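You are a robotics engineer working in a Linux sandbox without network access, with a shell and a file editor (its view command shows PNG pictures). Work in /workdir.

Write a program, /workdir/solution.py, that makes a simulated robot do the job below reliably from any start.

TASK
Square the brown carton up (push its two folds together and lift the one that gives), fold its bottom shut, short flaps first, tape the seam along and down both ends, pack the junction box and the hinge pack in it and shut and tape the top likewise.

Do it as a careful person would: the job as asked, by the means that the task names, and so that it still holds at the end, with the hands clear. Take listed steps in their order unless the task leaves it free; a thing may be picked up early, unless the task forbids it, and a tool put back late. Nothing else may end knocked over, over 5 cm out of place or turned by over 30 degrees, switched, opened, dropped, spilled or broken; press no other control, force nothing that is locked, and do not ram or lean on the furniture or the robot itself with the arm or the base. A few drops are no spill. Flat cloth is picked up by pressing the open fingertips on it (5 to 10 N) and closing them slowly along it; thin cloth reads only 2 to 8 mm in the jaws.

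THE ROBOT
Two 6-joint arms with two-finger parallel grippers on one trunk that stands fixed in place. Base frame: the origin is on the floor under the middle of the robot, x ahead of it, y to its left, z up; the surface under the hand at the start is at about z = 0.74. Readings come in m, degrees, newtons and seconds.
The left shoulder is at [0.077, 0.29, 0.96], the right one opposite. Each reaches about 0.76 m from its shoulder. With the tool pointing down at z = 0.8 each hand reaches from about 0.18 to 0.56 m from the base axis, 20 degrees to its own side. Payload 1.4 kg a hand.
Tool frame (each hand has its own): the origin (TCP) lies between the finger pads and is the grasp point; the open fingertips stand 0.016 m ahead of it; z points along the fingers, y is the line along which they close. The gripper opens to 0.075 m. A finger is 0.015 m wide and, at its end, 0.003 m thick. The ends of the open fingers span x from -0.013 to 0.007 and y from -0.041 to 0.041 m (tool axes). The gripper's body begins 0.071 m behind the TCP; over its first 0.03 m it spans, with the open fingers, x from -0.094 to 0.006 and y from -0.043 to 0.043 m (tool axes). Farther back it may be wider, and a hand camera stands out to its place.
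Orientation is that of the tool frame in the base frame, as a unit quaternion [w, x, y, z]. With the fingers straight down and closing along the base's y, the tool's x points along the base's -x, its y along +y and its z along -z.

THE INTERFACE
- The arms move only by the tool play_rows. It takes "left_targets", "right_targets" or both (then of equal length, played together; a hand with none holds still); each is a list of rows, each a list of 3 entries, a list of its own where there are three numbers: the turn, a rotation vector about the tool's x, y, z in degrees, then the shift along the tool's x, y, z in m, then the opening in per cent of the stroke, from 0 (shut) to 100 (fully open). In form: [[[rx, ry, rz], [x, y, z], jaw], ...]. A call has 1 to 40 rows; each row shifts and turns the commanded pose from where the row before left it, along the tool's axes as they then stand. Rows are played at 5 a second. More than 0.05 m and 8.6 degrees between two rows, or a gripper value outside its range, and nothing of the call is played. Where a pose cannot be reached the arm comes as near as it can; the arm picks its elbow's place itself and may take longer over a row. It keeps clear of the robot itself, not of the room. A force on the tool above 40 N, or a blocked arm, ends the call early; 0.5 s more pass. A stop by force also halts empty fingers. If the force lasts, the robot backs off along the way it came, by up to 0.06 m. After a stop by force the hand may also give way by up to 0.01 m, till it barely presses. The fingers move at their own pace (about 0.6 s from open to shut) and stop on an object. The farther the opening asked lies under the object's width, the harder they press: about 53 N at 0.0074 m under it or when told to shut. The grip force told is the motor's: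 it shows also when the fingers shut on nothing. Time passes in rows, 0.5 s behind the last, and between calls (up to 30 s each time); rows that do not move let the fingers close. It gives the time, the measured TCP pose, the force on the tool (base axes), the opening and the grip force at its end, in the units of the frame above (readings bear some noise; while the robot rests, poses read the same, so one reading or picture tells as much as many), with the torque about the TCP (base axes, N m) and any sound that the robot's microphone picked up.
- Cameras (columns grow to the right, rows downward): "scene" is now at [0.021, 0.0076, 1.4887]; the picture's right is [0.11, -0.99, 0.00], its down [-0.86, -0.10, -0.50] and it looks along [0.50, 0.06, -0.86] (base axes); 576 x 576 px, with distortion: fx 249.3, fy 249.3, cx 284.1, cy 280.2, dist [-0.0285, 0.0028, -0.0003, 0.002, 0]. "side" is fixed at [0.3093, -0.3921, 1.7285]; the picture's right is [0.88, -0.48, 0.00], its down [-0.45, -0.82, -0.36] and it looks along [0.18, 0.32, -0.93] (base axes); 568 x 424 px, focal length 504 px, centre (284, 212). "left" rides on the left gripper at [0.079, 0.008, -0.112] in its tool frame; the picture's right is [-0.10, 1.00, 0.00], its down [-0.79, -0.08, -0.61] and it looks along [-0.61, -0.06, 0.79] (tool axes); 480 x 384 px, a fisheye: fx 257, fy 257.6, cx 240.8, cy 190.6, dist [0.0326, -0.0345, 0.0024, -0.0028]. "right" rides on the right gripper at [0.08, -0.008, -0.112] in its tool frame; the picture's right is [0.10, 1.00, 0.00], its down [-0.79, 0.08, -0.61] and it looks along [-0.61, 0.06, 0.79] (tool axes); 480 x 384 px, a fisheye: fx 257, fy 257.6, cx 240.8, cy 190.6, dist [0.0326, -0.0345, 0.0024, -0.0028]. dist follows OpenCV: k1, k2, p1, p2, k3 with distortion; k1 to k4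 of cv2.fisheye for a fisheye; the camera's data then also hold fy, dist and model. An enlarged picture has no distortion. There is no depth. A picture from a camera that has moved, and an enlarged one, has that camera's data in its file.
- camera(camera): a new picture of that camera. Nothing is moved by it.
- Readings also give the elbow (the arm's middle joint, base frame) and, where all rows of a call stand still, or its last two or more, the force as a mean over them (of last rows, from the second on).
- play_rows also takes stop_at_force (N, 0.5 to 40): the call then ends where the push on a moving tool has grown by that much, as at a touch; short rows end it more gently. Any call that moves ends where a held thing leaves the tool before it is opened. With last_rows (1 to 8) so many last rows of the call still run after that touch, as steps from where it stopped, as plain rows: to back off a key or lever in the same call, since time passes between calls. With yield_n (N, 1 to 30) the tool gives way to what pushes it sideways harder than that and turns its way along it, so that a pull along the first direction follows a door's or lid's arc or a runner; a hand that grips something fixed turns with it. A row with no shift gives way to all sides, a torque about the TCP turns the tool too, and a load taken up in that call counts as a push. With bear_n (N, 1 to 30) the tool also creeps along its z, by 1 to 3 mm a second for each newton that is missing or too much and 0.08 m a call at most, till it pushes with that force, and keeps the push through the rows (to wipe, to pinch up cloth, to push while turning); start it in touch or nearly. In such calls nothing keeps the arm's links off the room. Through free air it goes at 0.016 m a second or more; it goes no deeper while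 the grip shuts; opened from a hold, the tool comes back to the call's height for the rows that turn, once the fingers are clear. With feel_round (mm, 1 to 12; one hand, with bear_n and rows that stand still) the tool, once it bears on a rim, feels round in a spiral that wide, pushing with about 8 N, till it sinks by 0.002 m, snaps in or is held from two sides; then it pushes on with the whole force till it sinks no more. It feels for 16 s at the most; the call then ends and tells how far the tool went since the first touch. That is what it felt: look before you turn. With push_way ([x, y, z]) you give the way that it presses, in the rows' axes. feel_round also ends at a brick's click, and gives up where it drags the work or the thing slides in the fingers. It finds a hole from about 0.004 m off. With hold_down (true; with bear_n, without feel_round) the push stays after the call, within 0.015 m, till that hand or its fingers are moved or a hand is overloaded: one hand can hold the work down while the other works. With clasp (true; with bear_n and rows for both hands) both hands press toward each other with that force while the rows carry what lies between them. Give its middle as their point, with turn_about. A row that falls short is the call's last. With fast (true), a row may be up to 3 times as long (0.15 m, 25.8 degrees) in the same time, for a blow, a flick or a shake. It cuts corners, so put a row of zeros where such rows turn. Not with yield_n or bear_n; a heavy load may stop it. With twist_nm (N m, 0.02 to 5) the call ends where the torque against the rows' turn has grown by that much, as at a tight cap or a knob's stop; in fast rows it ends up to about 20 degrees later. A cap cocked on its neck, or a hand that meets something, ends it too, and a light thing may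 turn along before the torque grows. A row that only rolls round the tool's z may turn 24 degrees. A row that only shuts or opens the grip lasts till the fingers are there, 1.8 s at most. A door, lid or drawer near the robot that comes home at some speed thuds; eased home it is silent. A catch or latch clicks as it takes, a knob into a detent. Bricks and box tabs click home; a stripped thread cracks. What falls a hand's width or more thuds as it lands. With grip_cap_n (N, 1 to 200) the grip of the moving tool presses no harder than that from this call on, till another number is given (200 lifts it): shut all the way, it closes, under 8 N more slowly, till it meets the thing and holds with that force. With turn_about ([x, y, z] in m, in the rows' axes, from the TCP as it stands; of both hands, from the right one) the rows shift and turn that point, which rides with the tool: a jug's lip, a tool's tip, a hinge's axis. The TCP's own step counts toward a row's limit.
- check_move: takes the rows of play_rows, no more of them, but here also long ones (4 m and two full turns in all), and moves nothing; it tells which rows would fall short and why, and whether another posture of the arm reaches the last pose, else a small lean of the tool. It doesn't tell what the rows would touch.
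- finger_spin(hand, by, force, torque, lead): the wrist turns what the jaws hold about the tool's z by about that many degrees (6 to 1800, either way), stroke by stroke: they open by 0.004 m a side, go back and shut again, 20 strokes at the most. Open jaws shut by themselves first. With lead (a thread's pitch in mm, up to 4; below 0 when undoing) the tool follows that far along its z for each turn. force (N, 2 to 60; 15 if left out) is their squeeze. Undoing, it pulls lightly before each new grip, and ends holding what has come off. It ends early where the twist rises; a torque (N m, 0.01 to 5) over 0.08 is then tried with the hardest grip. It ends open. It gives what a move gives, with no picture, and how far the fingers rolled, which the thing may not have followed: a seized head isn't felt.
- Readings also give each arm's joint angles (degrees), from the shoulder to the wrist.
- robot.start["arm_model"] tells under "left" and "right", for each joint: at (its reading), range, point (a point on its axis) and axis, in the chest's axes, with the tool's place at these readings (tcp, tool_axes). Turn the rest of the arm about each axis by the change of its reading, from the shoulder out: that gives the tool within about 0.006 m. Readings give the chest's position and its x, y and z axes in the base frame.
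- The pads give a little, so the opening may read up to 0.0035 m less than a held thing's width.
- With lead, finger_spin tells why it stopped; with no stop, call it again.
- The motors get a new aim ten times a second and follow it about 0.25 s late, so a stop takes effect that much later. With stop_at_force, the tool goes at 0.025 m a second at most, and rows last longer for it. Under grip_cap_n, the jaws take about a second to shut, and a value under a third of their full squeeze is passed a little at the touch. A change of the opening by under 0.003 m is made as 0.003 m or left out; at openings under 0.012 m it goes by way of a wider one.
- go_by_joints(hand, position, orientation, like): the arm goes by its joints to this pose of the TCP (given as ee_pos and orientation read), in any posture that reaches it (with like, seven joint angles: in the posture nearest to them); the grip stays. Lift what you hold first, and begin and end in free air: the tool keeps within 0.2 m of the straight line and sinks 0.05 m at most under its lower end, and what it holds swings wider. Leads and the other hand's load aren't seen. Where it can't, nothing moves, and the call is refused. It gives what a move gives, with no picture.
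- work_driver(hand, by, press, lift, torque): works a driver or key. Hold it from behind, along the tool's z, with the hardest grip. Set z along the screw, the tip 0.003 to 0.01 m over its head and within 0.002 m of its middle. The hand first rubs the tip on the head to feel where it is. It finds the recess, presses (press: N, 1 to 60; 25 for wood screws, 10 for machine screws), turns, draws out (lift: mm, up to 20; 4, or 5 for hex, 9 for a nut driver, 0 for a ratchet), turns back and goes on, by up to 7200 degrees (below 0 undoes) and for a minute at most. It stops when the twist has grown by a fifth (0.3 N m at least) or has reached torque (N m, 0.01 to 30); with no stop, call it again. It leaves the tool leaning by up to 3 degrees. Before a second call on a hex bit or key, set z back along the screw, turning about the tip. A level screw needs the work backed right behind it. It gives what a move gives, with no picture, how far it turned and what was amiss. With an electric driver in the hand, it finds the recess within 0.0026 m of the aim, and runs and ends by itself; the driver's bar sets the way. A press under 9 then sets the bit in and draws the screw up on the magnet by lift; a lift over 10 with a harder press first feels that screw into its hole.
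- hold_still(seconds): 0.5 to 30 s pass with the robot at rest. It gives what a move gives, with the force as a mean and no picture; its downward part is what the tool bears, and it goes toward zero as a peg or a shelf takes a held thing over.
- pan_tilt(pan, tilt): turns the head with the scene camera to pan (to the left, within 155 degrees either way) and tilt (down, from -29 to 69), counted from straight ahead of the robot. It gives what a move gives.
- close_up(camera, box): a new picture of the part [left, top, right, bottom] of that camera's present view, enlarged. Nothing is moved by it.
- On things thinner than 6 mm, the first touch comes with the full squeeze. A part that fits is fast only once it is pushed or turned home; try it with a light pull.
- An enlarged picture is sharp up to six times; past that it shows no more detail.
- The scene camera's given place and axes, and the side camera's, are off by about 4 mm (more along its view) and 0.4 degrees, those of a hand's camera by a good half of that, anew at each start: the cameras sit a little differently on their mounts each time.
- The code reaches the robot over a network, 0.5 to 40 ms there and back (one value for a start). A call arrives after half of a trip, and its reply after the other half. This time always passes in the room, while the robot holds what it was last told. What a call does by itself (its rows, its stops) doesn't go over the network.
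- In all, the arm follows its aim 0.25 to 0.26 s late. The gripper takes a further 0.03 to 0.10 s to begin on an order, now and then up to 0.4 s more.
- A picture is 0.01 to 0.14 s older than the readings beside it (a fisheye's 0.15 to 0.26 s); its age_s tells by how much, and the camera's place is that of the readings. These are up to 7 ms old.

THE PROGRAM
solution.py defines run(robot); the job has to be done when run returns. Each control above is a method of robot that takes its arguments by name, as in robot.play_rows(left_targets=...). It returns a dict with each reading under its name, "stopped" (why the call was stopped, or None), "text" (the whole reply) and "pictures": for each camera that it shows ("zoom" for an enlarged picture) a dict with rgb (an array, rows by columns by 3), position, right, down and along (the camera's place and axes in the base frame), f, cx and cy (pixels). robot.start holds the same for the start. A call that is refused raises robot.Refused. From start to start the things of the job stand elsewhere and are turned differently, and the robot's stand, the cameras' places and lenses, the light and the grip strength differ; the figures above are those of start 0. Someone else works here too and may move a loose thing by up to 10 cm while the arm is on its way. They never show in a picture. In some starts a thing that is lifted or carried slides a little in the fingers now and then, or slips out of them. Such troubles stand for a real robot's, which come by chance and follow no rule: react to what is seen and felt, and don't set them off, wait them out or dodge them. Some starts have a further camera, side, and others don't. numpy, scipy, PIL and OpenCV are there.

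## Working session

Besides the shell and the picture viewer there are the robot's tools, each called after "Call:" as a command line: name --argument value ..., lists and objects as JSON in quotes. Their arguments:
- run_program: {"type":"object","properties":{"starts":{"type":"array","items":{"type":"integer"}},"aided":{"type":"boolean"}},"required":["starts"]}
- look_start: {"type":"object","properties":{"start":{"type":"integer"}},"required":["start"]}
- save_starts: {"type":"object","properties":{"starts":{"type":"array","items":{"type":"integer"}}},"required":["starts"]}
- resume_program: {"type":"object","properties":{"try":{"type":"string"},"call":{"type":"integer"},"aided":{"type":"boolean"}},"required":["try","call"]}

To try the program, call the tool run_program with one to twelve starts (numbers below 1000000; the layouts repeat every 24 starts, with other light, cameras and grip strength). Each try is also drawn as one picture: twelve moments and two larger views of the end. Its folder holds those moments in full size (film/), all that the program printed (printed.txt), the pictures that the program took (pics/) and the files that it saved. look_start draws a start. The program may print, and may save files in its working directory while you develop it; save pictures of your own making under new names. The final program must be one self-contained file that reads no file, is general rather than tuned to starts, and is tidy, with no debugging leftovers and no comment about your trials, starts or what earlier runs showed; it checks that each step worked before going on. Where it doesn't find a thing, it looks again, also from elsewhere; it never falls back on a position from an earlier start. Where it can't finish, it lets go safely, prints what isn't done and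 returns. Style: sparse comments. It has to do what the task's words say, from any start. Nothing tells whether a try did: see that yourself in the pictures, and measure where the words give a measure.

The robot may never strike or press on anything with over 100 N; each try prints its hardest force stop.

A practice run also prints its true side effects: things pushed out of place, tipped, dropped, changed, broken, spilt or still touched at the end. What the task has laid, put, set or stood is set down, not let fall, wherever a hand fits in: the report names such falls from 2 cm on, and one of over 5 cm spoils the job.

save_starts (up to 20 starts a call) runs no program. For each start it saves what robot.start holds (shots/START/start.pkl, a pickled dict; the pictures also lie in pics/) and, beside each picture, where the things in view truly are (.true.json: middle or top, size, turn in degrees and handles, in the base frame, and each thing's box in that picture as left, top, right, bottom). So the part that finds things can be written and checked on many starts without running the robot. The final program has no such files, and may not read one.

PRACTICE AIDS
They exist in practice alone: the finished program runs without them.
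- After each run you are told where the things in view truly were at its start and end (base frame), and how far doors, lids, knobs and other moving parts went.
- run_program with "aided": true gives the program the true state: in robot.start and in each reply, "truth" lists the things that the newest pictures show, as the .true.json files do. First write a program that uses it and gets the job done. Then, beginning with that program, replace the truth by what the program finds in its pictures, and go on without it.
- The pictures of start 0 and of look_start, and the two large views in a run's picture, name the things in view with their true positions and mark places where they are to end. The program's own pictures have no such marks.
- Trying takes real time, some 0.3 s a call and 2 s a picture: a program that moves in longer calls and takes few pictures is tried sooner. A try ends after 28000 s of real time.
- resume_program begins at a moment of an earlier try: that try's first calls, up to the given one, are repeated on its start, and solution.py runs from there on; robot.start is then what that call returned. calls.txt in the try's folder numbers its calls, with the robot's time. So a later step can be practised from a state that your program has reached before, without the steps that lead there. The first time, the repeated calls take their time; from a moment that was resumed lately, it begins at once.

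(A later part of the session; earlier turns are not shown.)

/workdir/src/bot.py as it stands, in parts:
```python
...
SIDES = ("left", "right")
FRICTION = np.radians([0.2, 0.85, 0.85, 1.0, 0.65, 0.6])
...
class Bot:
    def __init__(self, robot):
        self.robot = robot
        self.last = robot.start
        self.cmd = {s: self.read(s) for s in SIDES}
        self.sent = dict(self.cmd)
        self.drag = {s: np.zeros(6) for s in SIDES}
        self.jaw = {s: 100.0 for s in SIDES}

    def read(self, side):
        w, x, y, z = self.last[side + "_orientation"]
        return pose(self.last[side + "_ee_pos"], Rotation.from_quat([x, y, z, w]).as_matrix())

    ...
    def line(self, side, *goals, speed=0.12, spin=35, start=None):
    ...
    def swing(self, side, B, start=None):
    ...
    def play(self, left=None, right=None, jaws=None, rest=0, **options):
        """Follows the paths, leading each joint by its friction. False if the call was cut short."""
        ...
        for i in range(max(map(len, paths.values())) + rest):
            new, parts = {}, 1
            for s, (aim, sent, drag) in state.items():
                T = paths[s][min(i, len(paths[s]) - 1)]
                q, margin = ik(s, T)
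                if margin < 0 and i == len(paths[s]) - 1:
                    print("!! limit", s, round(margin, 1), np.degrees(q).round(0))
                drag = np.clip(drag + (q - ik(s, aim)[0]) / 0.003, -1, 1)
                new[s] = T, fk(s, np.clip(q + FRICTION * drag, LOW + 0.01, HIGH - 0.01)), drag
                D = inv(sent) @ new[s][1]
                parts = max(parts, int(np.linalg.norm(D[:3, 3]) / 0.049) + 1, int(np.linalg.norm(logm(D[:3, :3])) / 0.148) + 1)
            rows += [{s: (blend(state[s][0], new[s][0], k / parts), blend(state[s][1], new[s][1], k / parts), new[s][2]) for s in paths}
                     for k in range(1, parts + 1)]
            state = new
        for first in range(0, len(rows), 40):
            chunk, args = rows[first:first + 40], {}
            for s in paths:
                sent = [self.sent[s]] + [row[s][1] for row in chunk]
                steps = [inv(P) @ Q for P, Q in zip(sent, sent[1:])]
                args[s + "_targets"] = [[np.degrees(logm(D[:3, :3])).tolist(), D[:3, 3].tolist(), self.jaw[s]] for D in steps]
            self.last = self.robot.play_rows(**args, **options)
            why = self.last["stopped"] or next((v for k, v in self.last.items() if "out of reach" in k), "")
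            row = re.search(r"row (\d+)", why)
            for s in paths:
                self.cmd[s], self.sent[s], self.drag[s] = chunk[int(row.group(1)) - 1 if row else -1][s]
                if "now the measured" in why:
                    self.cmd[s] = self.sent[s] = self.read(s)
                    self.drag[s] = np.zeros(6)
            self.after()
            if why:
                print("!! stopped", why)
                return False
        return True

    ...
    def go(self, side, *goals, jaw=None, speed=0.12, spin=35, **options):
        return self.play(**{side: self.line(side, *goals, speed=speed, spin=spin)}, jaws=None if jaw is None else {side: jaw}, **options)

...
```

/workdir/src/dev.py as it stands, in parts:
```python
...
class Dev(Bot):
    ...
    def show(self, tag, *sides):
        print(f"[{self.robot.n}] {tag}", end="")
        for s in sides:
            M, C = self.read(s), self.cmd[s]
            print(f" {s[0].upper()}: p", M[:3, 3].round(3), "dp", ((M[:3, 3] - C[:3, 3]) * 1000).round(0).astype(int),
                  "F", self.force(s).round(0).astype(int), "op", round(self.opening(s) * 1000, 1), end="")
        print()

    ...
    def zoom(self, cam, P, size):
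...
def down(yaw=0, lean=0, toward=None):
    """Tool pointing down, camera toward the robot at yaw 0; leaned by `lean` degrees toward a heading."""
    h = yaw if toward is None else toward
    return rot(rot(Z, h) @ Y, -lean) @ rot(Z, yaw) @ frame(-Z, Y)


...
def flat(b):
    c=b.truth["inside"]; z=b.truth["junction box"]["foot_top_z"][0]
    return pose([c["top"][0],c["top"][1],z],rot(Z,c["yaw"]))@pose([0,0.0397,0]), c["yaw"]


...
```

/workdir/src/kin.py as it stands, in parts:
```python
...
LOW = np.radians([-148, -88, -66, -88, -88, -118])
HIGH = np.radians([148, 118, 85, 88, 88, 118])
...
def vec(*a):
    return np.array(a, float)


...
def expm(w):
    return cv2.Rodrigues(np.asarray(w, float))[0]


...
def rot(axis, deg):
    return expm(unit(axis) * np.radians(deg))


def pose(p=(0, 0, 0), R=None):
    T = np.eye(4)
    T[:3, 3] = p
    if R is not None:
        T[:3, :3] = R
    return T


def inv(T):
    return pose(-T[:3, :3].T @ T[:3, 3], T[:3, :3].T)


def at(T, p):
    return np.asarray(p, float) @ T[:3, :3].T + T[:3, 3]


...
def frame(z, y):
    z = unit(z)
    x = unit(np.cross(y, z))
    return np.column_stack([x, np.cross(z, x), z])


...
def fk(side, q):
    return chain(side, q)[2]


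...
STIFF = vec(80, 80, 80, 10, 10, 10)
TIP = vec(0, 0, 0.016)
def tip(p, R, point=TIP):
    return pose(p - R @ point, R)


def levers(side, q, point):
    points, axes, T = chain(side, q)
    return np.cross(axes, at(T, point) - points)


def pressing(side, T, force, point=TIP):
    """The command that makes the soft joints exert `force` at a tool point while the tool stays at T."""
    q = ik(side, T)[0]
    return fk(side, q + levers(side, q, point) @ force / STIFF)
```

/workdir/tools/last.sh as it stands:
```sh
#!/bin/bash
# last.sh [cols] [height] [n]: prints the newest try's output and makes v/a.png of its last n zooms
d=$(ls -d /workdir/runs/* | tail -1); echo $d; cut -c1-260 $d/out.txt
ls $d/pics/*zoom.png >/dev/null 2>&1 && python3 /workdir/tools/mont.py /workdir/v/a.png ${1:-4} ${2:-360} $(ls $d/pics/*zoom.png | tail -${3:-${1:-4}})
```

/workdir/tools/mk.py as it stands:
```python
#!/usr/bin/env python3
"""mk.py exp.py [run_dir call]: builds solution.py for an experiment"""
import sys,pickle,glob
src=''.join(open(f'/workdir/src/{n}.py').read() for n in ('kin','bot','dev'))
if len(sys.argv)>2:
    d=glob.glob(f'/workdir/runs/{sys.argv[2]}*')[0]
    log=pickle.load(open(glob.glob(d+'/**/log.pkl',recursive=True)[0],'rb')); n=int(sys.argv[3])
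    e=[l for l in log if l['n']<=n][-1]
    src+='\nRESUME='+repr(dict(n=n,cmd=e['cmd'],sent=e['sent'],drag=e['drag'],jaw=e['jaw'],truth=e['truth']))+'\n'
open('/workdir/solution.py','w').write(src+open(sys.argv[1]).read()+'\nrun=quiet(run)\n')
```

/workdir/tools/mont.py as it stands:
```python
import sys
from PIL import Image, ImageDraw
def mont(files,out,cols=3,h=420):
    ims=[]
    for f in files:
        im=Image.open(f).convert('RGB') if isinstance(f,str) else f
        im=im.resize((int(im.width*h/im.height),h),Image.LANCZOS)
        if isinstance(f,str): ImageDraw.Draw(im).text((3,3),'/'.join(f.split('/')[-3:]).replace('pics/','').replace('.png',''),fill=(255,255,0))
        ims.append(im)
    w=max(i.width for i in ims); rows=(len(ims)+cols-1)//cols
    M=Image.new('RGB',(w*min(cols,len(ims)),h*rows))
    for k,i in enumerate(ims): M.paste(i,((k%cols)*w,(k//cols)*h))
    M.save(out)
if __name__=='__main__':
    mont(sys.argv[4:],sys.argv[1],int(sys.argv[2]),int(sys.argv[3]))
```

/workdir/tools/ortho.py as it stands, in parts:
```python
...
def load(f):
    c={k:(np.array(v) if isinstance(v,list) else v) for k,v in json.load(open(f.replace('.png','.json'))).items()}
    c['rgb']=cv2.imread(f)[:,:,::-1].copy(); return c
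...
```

View /workdir/v/a.png

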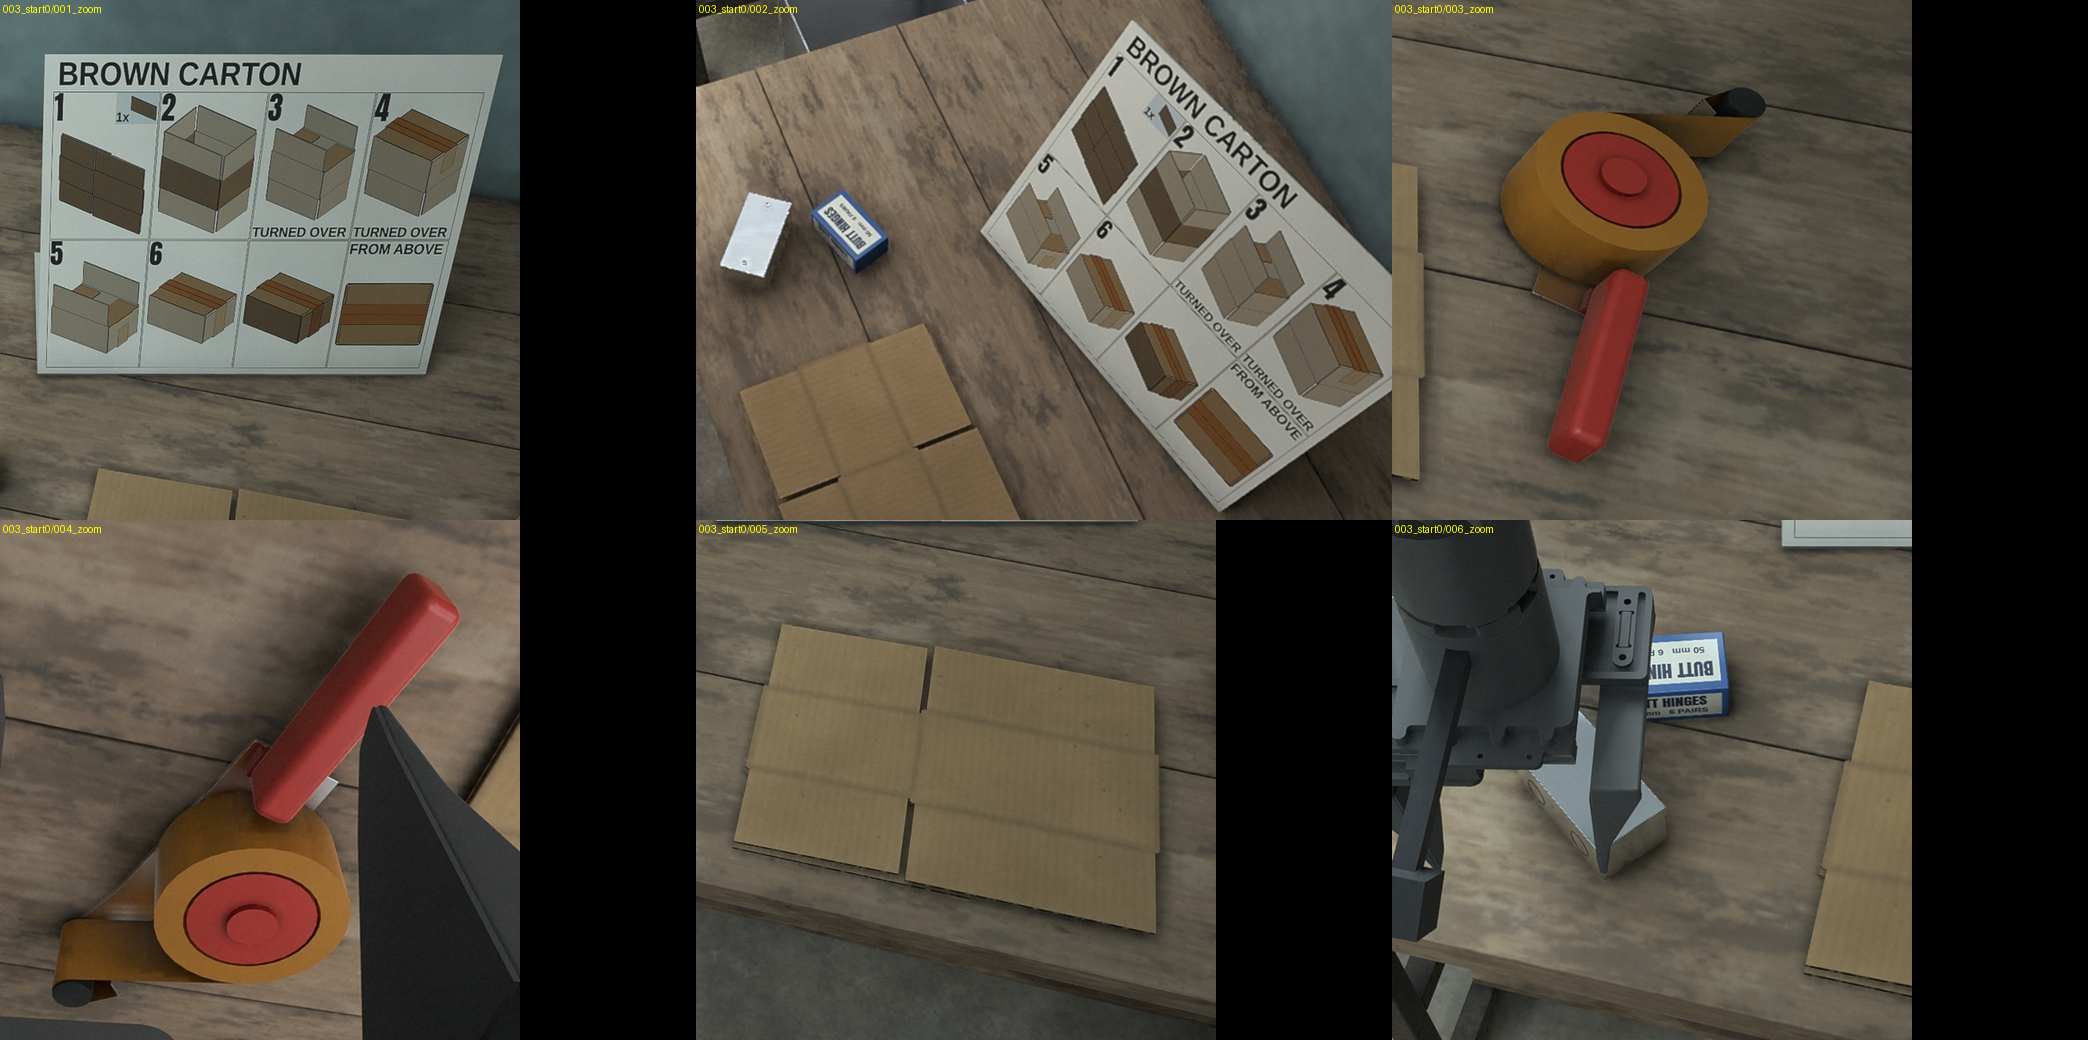

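```bash
cd /workdir && python3 - <<'E'
s=open('src/bot.py').read()
s=s.replace('''                self.cmd[s], self.sent[s], self.drag[s] = chunk[int(row.group(1)) - 1 if row else -1][s]
                if "now the measured" in why:
                    self.cmd[s] = self.sent[s] = self.read(s)
                    self.drag[s] = np.zeros(6)
''','''                self.cmd[s], self.sent[s], self.drag[s] = chunk[int(row.group(1)) - 1 if row else -1][s]
            if "now the measured" in why:
                for s in SIDES:
                    self.cmd[s] = self.sent[s] = self.read(s)
                    self.drag[s] = np.zeros(6)
''')
open('src/bot.py','w').write(s)
E
cat > exp/e13.py <<'E'

def run(robot):
    b=Dev(robot)
    C,yaw=flat(b); U,V=C[:3,0],C[:3,1]
    ROL=vec(0,-0.0335,0.25)
    def GR(h,a): return rot(Z,h)@frame(vec(np.cos(np.radians(a)),0,-np.sin(np.radians(a))),Z)
    RL=down(-30,35,-50)
    P=lambda u,v,h,R: tip(at(C,[u,v,h]),R)
    R=GR(62,40); p=at(C,[0.04,0.06,0.024]); d=-rot(Z,62)@X
    b.play(left=b.swing("left",P(-0.04,0.0,0.06,RL)),right=b.line("right",tip(p+Z*0.12,R,ROL)),jaws={"left":0})
    b.go("left",P(-0.04,0,0,RL),speed=0.06,rest=2)
    b.go("left",pressing("left",b.read("left"),-Z*20),rest=2)
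    def st(tag):
        b.show(tag,"right"); g=b.truth["red tape gun"]; print("   roller",at(b.read("right"),ROL).round(3),g["foot_top_z"],g["tilt"],g["yaw"],[k for k in b.fresh if "flap" not in k and "wall" not in k])
    st("over")
    for h in (0.06,0.03,0.0,-0.03,-0.06):
        b.go("right",tip(p+Z*h,R,ROL),speed=0.05,rest=2); st(f"h{h}")
    b.zoom("scene",p,0.25)
    for s in (0.04,0.08,0.12):
        b.go("right",tip(p-Z*0.06+d*s,R,ROL),speed=0.05,rest=2); st(f"s{s}")
    b.zoom("scene",p+d*0.06,0.25); b.zoom("side",p+d*0.06,0.25)
    for h in (0.04,0.1):
        b.go("right",tip(p+Z*h+d*0.12,R,ROL),speed=0.05,rest=2); st(f"up{h}")
    b.zoom("scene",p+d*0.06,0.25); b.zoom("side",p+d*0.06,0.25); b.zoom("right",at(b.read("right"),ROL),0.25)
    print(b.truth.keys())
E
python3 tools/mk.py exp/e13.py 025 11
```

```text
(no output)
```

Call:
resume_program --try "025_start10" --call 11 --aided true

```text
start 10: the program ran to its end; ended at 46 s after 22 calls; force stops 0; side effects: carton left is still touched; tape gun is still touched; picture: runs/026_start10/film.png
truly, at the start (base frame, m): brown carton middle [0.485, -0.015, 0.75], turned -84.0 degrees; junction box middle [0.399, 0.188, 0.769], turned -84.0 degrees; brown carton inside top [0.446, -0.019, 0.822], turned -84.0 degrees; hinge pack middle [0.544, 0.283, 0.765], turned 23.0 degrees; brown carton right bottom flap middle [0.425, -0.192, 0.753], turned to -0.0 degrees (shut 90.0, open 0.0); red tape gun middle [0.555, -0.399, 0.777], turned 6.0 degrees; brown carton back bottom flap middle [0.418, -0.162, 0.759], turned to 0.0 degrees (shut 90.0, open 0.0); brown carton back wall middle [0.499, -0.154, 0.759], turned to 178.0 degrees (shut 90.0, open 0.0)
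truly, at the end (base frame, m): brown carton middle [0.49, -0.019, 0.75], turned -85.0 degrees; junction box middle [0.399, 0.188, 0.769], turned -84.0 degrees; brown carton inside top [0.451, -0.022, 0.822], turned -85.0 degrees; hinge pack middle [0.544, 0.283, 0.765], turned 23.0 degrees; brown carton left wall middle [0.487, 0.011, 0.756], turned to 2.0 degrees (shut 90.0, open 0.0); brown carton left bottom flap middle [0.41, 0.005, 0.756], turned to 0.0 degrees (shut 90.0, open 0.0); brown carton left top flap middle [0.565, 0.018, 0.756], turned to 0.0 degrees (shut 90.0, open 0.0); brown carton front bottom flap middle [0.409, -0.026, 0.75], turned to 0.0 degrees (shut 90.0, open 0.0); brown carton front top flap middle [0.571, -0.011, 0.75], turned to 0.0 degrees (shut 90.0, open 0.0); red tape gun middle [0.432, -0.222, 0.968], turned 79.0 degrees; brown carton back wall middle [0.502, -0.158, 0.759], turned to 178.0 degrees (shut 90.0, open 0.0); brown carton back bottom flap middle [0.421, -0.165, 0.759], turned to 0.0 degrees (shut 90.0, open 0.0); brown carton back top flap middle [0.583, -0.151, 0.759], turned to 0.0 degrees (shut 90.0, open 0.0); brown carton right wall middle [0.505, -0.188, 0.753], turned to 2.0 degrees (shut 90.0, open 0.0); brown carton right bottom flap middle [0.428, -0.195, 0.753], turned to -0.0 degrees (shut 90.0, open 0.0); brown carton right top flap middle [0.582, -0.181, 0.753], turned to -0.0 degrees (shut 90.0, open 0.0)
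truly, parts that move: brown carton right bottom flap turns from 90 (shut) to 0 (open) degrees: -0 at the start, -0 to -0 on the way, -0 at the end; brown carton back bottom flap turns from 90 (shut) to 0 (open) degrees: 0 at the start, 0 to 0 on the way, 0 at the end; brown carton back wall turns from 90 (shut) to 0 (open) degrees: 178 at the start, 178 to 178 on the way, 178 at the end; brown carton back top flap turns from 90 (shut) to 0 (open) degrees: 0 at the start, 0 to 0 on the way, 0 at the end; brown carton left bottom flap turns from 90 (shut) to 0 (open) degrees: 0 at the start, 0 to 0 on the way, 0 at the end; brown carton left wall turns from 90 (shut) to 0 (open) degrees: 2 at the start, 2 to 2.1 on the way, 2 at the end; brown carton front bottom flap turns from 90 (shut) to 0 (open) degrees: 0 at the start, 0 to 0 on the way, 0 at the end; brown carton left top flap turns from 90 (shut) to 0 (open) degrees: 0 at the start, 0 to 0 on the way, 0 at the end
```

```bash
cd /workdir && tools/last.sh 3 450 6
```

```text
/workdir/runs/026_start10
[14] over R: p [ 0.471 -0.209  1.049] dp [  1 -11 -30] F [ 5 -1 -2] op 21.8
   roller [ 0.541 -0.079  0.844] [0.819, 1.132] 98 78.0 ['red tape gun', 'hinge pack', 'junction box', 'brown carton', 'leaflet', 'inside']
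[15] h0.06 R: p [ 0.466 -0.208  0.987] dp [ -3 -10 -32] F [ 3 -1 -3] op 21.8
   roller [ 0.536 -0.079  0.782] [0.757, 1.071] 99 79.0 ['red tape gun', 'hinge pack', 'junction box', 'brown carton', 'leaflet', 'inside']
[16] h0.03 R: p [ 0.467 -0.203  0.972] dp [ -3  -4 -16] F [ 1 -1 -1] op 21.8
   roller [ 0.54  -0.062  0.776] [0.753, 1.059] 98 78.0 ['red tape gun', 'hinge pack', 'junction box', 'brown carton', 'leaflet', 'inside']
[17] h0.0 R: p [ 0.469 -0.196  0.96 ] dp [-1  2  1] F [ 0 -1  2] op 21.8
   roller [ 0.547 -0.044  0.775] [0.753, 1.048] 97 78.0 ['red tape gun', 'hinge pack', 'junction box', 'brown carton', 'leaflet', 'inside']
[18] h-0.03 R: p [ 0.472 -0.194  0.946] dp [ 2  4 18] F [-1 -3  5] op 21.8
   roller [ 0.556 -0.032  0.772] [0.753, 1.037] 96 78.0 ['red tape gun', 'hinge pack', 'junction box', 'brown carton', 'leaflet', 'inside']
[19] h-0.06 R: p [ 0.475 -0.196  0.932] dp [ 5  3 33] F [-2 -8  8] op 21.8
   roller [ 0.56  -0.025  0.767] [0.753, 1.024] 95 78.0 ['red tape gun', 'hinge pack', 'junction box', 'brown carton', 'leaflet', 'inside']
[22] s0.04 R: p [ 0.457 -0.221  0.927] dp [ 6 13 28] F [4 0 3] op 21.8
   roller [ 0.542 -0.046  0.767] [0.754, 1.018] 95 78.0 ['red tape gun', 'hinge pack', 'junction box', 'brown carton', 'leaflet', 'inside']
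[23] s0.08 R: p [ 0.435 -0.254  0.926] dp [ 3 15 27] F [3 0 2] op 21.8
   roller [ 0.518 -0.076  0.768] [0.754, 1.017] 96 79.0 ['red tape gun', 'hinge pack', 'junction box', 'brown carton', 'leaflet', 'inside']
[24] s0.12 R: p [ 0.419 -0.29   0.927] dp [ 6 14 29] F [-2  3  3] op 21.8
   roller [ 0.506 -0.113  0.77 ] [0.755, 1.017] 96 78.0 ['red tape gun', 'hinge pack', 'junction box', 'brown carton', 'leaflet', 'inside']
[28] up0.04 R: p [ 0.412 -0.311  0.979] dp [ -1  -7 -19] F [ 0  0 -6] op 21.8
   roller [ 0.484 -0.17   0.782] [0.754, 1.062] 97 79.0 ['red tape gun', 'hinge pack', 'junction box', 'brown carton', 'leaflet', 'inside']
[29] up0.1 R: p [ 0.414 -0.314  1.039] dp [  0  -9 -19] F [-2  1 -5] op 21.8
   roller [ 0.487 -0.175  0.842] [0.814, 1.122] 96 79.0 ['red tape gun', 'hinge pack', 'junction box', 'brown carton', 'leaflet', 'inside']
dict_keys(['brown carton', 'junction box', 'inside', 'hinge pack', 'right bottom flap', 'red tape gun', 'back bottom flap', 'back wall', 'back top flap', 'left bottom flap', 'left wall', 'front bottom flap', 'left top flap', 'right wall', 'right top flap', 'fr
```

View /workdir/v/a.png

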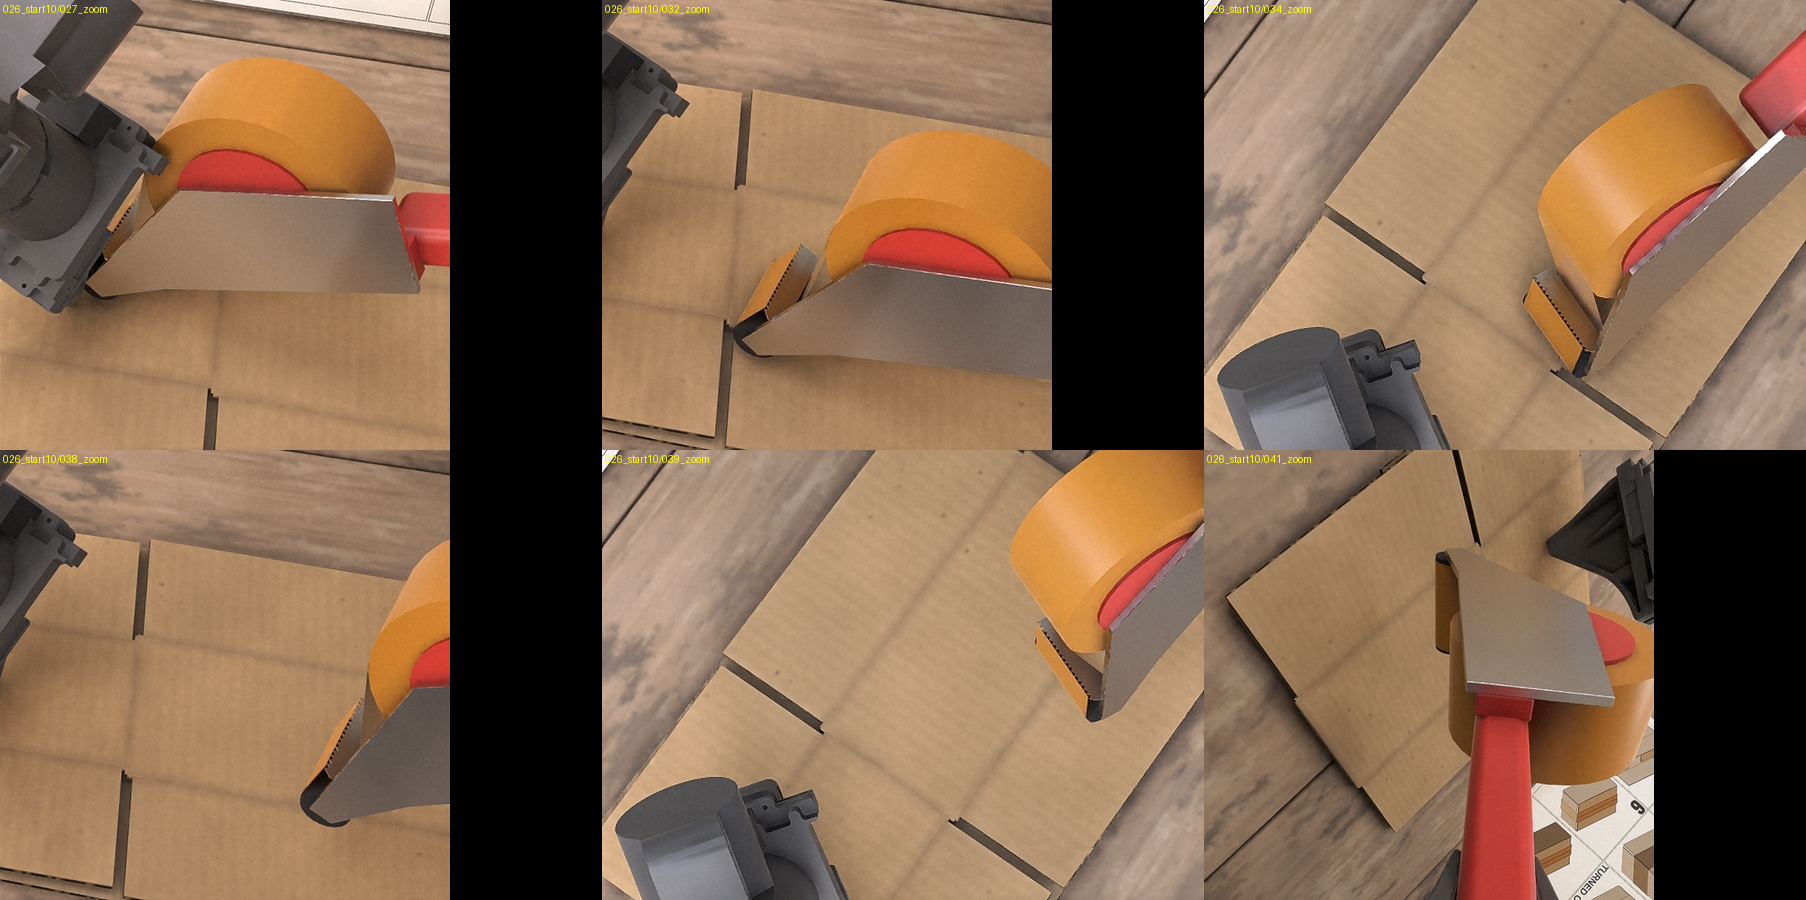

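```bash
cd /workdir && python3 - <<'E'
s=open('src/bot.py').read()
s=s.replace('''        self.jaw = {s: 100.0 for s in SIDES}
''','''        self.jaw = {s: 100.0 for s in SIDES}
        self.load = {s: (0.0, TIP) for s in SIDES}
''')
s=s.replace('''                new[s] = T, fk(s, np.clip(q + FRICTION * drag, LOW + 0.01, HIGH - 0.01)), drag
''','''                sag = levers(s, q, self.load[s][1])[:, 2] * self.load[s][0] / STIFF
                new[s] = T, fk(s, np.clip(q + sag + FRICTION * drag, LOW + 0.01, HIGH - 0.01)), drag
''')
open('src/bot.py','w').write(s)
s=open('src/dev.py').read()
s+='''

def guntruth(b):
    g = b.truth["red tape gun"]; h = vec(*g["handles"][0]); d = vec(*g["centre"]) - h
    R0 = b.read("right")[:3, :3] @ getattr(b, "gunR", np.array([[0, 0, -1], [0, 1, 0], [1, 0, 0.0]]))
    def err(w):
        R = expm(w) @ R0
        return np.r_[(R @ vec(0.0933, 0.0173, 0) - d) * 10, R[2, 2] - np.cos(np.radians(g["tilt"])), w * 0.02]
    return pose(h, expm(least_squares(err, np.zeros(3)).x) @ R0)
'''
open('src/dev.py','w').write(s)
E
cat > exp/e13.py <<'E'

def run(robot):
    b=Dev(robot)
    C,yaw=flat(b); U,V=C[:3,0],C[:3,1]
    ROL=vec(0,-0.0335,0.25); GROL=vec(0.2345,-0.0335,0)
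    b.load["right"]=(3.0,vec(0,0.015,0.125))
    def GR(h,a): 
        x=vec(np.cos(np.radians(a)),0,-np.sin(np.radians(a))); y=vec(-x[2],0,x[0])
        return rot(Z,h)@np.column_stack([x,y,np.cross(x,y)])
    H=[pose([0,0,0.015],np.array([[0, 0, -1], [0, 1, 0], [1, 0, 0.0]]))]
    T=lambda p,h,a: tip(p,GR(h,a),GROL)@inv(H[0])
    def st(tag):
        b.show(tag,"right"); G=guntruth(b); C=flat(b)[0]
        print("   roller",at(inv(C)@G,GROL).round(3),"head",np.degrees(np.arctan2(G[0,2],-G[1,2])).round(),"alpha",np.degrees(-np.arcsin(G[2,0])).round(),"tilt",b.truth["red tape gun"]["tilt"])
    def stroke(p,h,a,L,F):
        d=-rot(Z,h)@X
        b.go("right",T(p+Z*0.05,h,a),rest=2); st("over")
        H[0]=inv(b.cmd["right"])@guntruth(b); print(H[0].round(3))
        b.go("right",T(p+Z*0.03,h,a),rest=2); st("over")
        H[0]=inv(b.cmd["right"])@guntruth(b)
        b.go("right",T(p,h,a),speed=0.05); st("touch")
        pr=lambda s: pressing("right",T(p+d*s,h,a),-Z*F,at(H[0],GROL))
        b.go("right",pr(0),speed=0.05,rest=4); st("press")
        b.play(right=[pr(s) for s in np.arange(0.01,L,0.01)]); st("end")
        b.zoom("scene",p+d*L/2,0.25)
        b.go("right",T(p+d*L+Z*0.06,h,a)); st("up")
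        b.zoom("side",p+d*L/2,0.25)
    stroke(at(C,[0.06,0.03,0.024]),62,50,0.1,12)
    C=flat(b)[0]
    stroke(at(C,[0.04,-0.112,0.024]),80,45,0.1,10)
    C=flat(b)[0]
    stroke(at(C,[-0.03,0.04,0.022]),15,55,0.09,10)
E
python3 tools/mk.py exp/e13.py 025 11
```

```text
(no output)
```

Call:
resume_program --try "025_start10" --call 11 --aided true

```text
start 10: the program ran to its end; ended at 55 s after 26 calls; force stops 0; side effects: tape gun is still touched; picture: runs/027_start10/film.png
truly, at the start (base frame, m): brown carton middle [0.485, -0.015, 0.75], turned -84.0 degrees; junction box middle [0.399, 0.188, 0.769], turned -84.0 degrees; brown carton inside top [0.446, -0.019, 0.822], turned -84.0 degrees; hinge pack middle [0.544, 0.283, 0.765], turned 23.0 degrees; brown carton right bottom flap middle [0.425, -0.192, 0.753], turned to -0.0 degrees (shut 90.0, open 0.0); red tape gun middle [0.555, -0.399, 0.777], turned 6.0 degrees; brown carton back bottom flap middle [0.418, -0.162, 0.759], turned to 0.0 degrees (shut 90.0, open 0.0); brown carton back wall middle [0.499, -0.154, 0.759], turned to 178.0 degrees (shut 90.0, open 0.0)
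truly, at the end (base frame, m): brown carton middle [0.485, -0.014, 0.75], turned -84.0 degrees; junction box middle [0.399, 0.188, 0.769], turned -84.0 degrees; brown carton inside top [0.446, -0.018, 0.822], turned -84.0 degrees; hinge pack middle [0.544, 0.283, 0.765], turned 23.0 degrees; red tape gun middle [0.387, -0.01, 0.971], turned 15.0 degrees; brown carton left bottom flap middle [0.405, 0.008, 0.756], turned to 0.4 degrees (shut 90.0, open 0.0); brown carton front bottom flap middle [0.404, -0.022, 0.75], turned to 0.0 degrees (shut 90.0, open 0.0); brown carton back bottom flap middle [0.418, -0.162, 0.759], turned to 0.5 degrees (shut 90.0, open 0.0); brown carton left wall middle [0.482, 0.016, 0.756], turned to 2.0 degrees (shut 90.0, open 0.0); brown carton back wall middle [0.499, -0.154, 0.759], turned to 178.0 degrees (shut 90.0, open 0.0); brown carton left top flap middle [0.559, 0.023, 0.756], turned to 0.3 degrees (shut 90.0, open 0.0); brown carton front top flap middle [0.566, -0.006, 0.75], turned to 0.0 degrees (shut 90.0, open 0.0); brown carton back top flap middle [0.58, -0.146, 0.759], turned to 0.0 degrees (shut 90.0, open 0.0)
truly, parts that move: brown carton right bottom flap turns from 90 (shut) to 0 (open) degrees: -0 at the start, -0.1 to -0 on the way, -0 at the end; brown carton back bottom flap turns from 90 (shut) to 0 (open) degrees: 0 at the start, 0 to 0.6 on the way, 0.5 at the end; brown carton back wall turns from 90 (shut) to 0 (open) degrees: 178 at the start, 178 to 178 on the way, 178 at the end; brown carton left bottom flap turns from 90 (shut) to 0 (open) degrees: 0 at the start, 0 to 0.4 on the way, 0.4 at the end; brown carton left wall turns from 90 (shut) to 0 (open) degrees: 2 at the start, 2 to 2 on the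 way, 2 at the end; brown carton front bottom flap turns from 90 (shut) to 0 (open) degrees: 0 at the start, 0 to 0 on the way, 0 at the end; brown carton right wall turns from 90 (shut) to 0 (open) degrees: 2 at the start, 2 to 2 on the way, 2 at the end; brown carton right top flap turns from 90 (shut) to 0 (open) degrees: -0 at the start, -0 to -0 on the way, 0 at the end
```

```bash
cd /workdir && tools/last.sh 3 400 6
```

```text
/workdir/runs/027_start10
[12] over R: p [ 0.461 -0.195  1.023] dp [  2  -4 -11] F [ 5  0 -3] op 21.8
   roller [ 0.044 -0.016  0.053] head 69.0 alpha 51.0 tilt 99
[[ 0.2    0.004 -0.98   0.001]
 [-0.043  0.999 -0.005 -0.012]
 [ 0.979  0.043  0.2    0.03 ]
 [ 0.     0.     0.     1.   ]]
[13] over R: p [ 0.452 -0.192  1.022] dp [ -2  -3 -11] F [ 3 -1 -2] op 21.8
   roller [0.054 0.024 0.059] head 63.0 alpha 49.0 tilt 90
[14] touch R: p [ 0.454 -0.194  0.993] dp [-4 -3 -7] F [ 0 -2 -2] op 21.8
   roller [0.063 0.027 0.028] head 61.0 alpha 50.0 tilt 90
[15] press R: p [ 0.451 -0.198  0.985] dp [41 27 58] F [ 0 -1 10] op 21.8
   roller [0.065 0.028 0.024] head 61.0 alpha 50.0 tilt 90
[16] end R: p [ 0.412 -0.275  0.985] dp [31 26 44] F [4 0 7] op 22.1
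   roller [ 0.133 -0.019  0.023] head 61.0 alpha 49.0 tilt 90
[19] up R: p [ 0.412 -0.284  1.052] dp [ 0 -5 -9] F [ 0  0 -6] op 21.8
   roller [ 0.154 -0.021  0.083] head 60.0 alpha 51.0 tilt 89
[22] over R: p [ 0.35  -0.222  1.028] dp [ -1  -4 -10] F [ 3 -1 -3] op 21.8
   roller [ 0.049 -0.115  0.068] head 79.0 alpha 47.0 tilt 90
[[ 0.209  0.019 -0.978  0.007]
 [-0.059  0.998  0.007 -0.014]
 [ 0.976  0.057  0.209  0.025]
 [ 0.     0.     0.     1.   ]]
[23] over R: p [ 0.355 -0.22   1.01 ] dp [ 1 -4 -9] F [ 0  0 -3] op 21.8
   roller [ 0.041 -0.107  0.054] head 80.0 alpha 45.0 tilt 89
[24] touch R: p [ 0.352 -0.22   0.98 ] dp [ 1 -4 -9] F [ 0  0 -2] op 21.8
   roller [ 0.039 -0.112  0.024] head 80.0 alpha 45.0 tilt 90
[25] press R: p [ 0.352 -0.223  0.976] dp [10 27 35] F [-1 -1  7] op 21.8
   roller [ 0.042 -0.11   0.023] head 80.0 alpha 45.0 tilt 89
[26] end R: p [ 0.344 -0.315  0.978] dp [11 29 32] F [-2  3  3] op 21.8
   roller [ 0.132 -0.125  0.022] head 82.0 alpha 45.0 tilt 87
[28] up R: p [ 0.335 -0.32   1.044] dp [ 0 -5 -4] F [-2  1 -6] op 21.8
   roller [ 0.144 -0.142  0.083] head 81.0 alpha 46.0 tilt 89
!! limit right -0.2 [ 45.  12.  -7.  57.  29. 118.]
[30] over R: p [ 0.403 -0.012  1.044] dp [-10  -2 -16] F [-2 -3 -7] op 21.8
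   roller [-0.039  0.045  0.075] head 17.0 alpha 52.0 tilt 89
[[ 0.213  0.067 -0.975  0.012]
 [-0.012  0.998  0.066 -0.018]
 [ 0.977 -0.003  0.213  0.023]
 [ 0.     0.     0.     1.   ]]
!! limit right -2.0 [ 44.  14.  -7.  58.  27. 120.]
[31] over R: p [ 0.412 -0.021  1.029] dp [ -8  -6 -13] F [-2 -3 -6] op 21.8
   roller [-0.024  0.041  0.054] head 16.0 alpha 55.0 tilt 89
!! limit right -4.6 [ 44.  14.   1.  50.  27. 123.]
[32] touch R: p [ 0.41  -0.016  0.998] dp [ -8  -5 -12] F [ 2  1 -2] op 21.8
   roller [-0.028  0.04   0.022] head 16.0 alpha 55.0 tilt 89
!! limit right -1.7 [ 44.  17.   4.  63.  22. 120.]
[33] press R: p [ 0.406 -0.018  0.993] dp [45 27 53] F [0 1 9] op 21.8
   roller [-0.029  0.042  0.023] head 14.0 alpha 54.0 tilt 90
!! limit right -9.6 [ 52.   3.  19.  65.  24. 128.]
[34] end R: p [ 0.33  -0.04   0.995] dp [41 27 45] F [1 3 6] op 21.8
   roller [-0.014 -0.038  0.023] head 21.0 alpha 55.0 tilt 86
!! limit right -13.8 [ 53.  -1.   2.  67.  31. 132.]
[36] up R: p [ 0.317 -0.04   1.056] dp [-14  -5 -13] F [ 1 -1 -7] op 21.8
   roller [-0.012 -0.06   0.077] head 23.0 alpha 57.0 tilt 85
```

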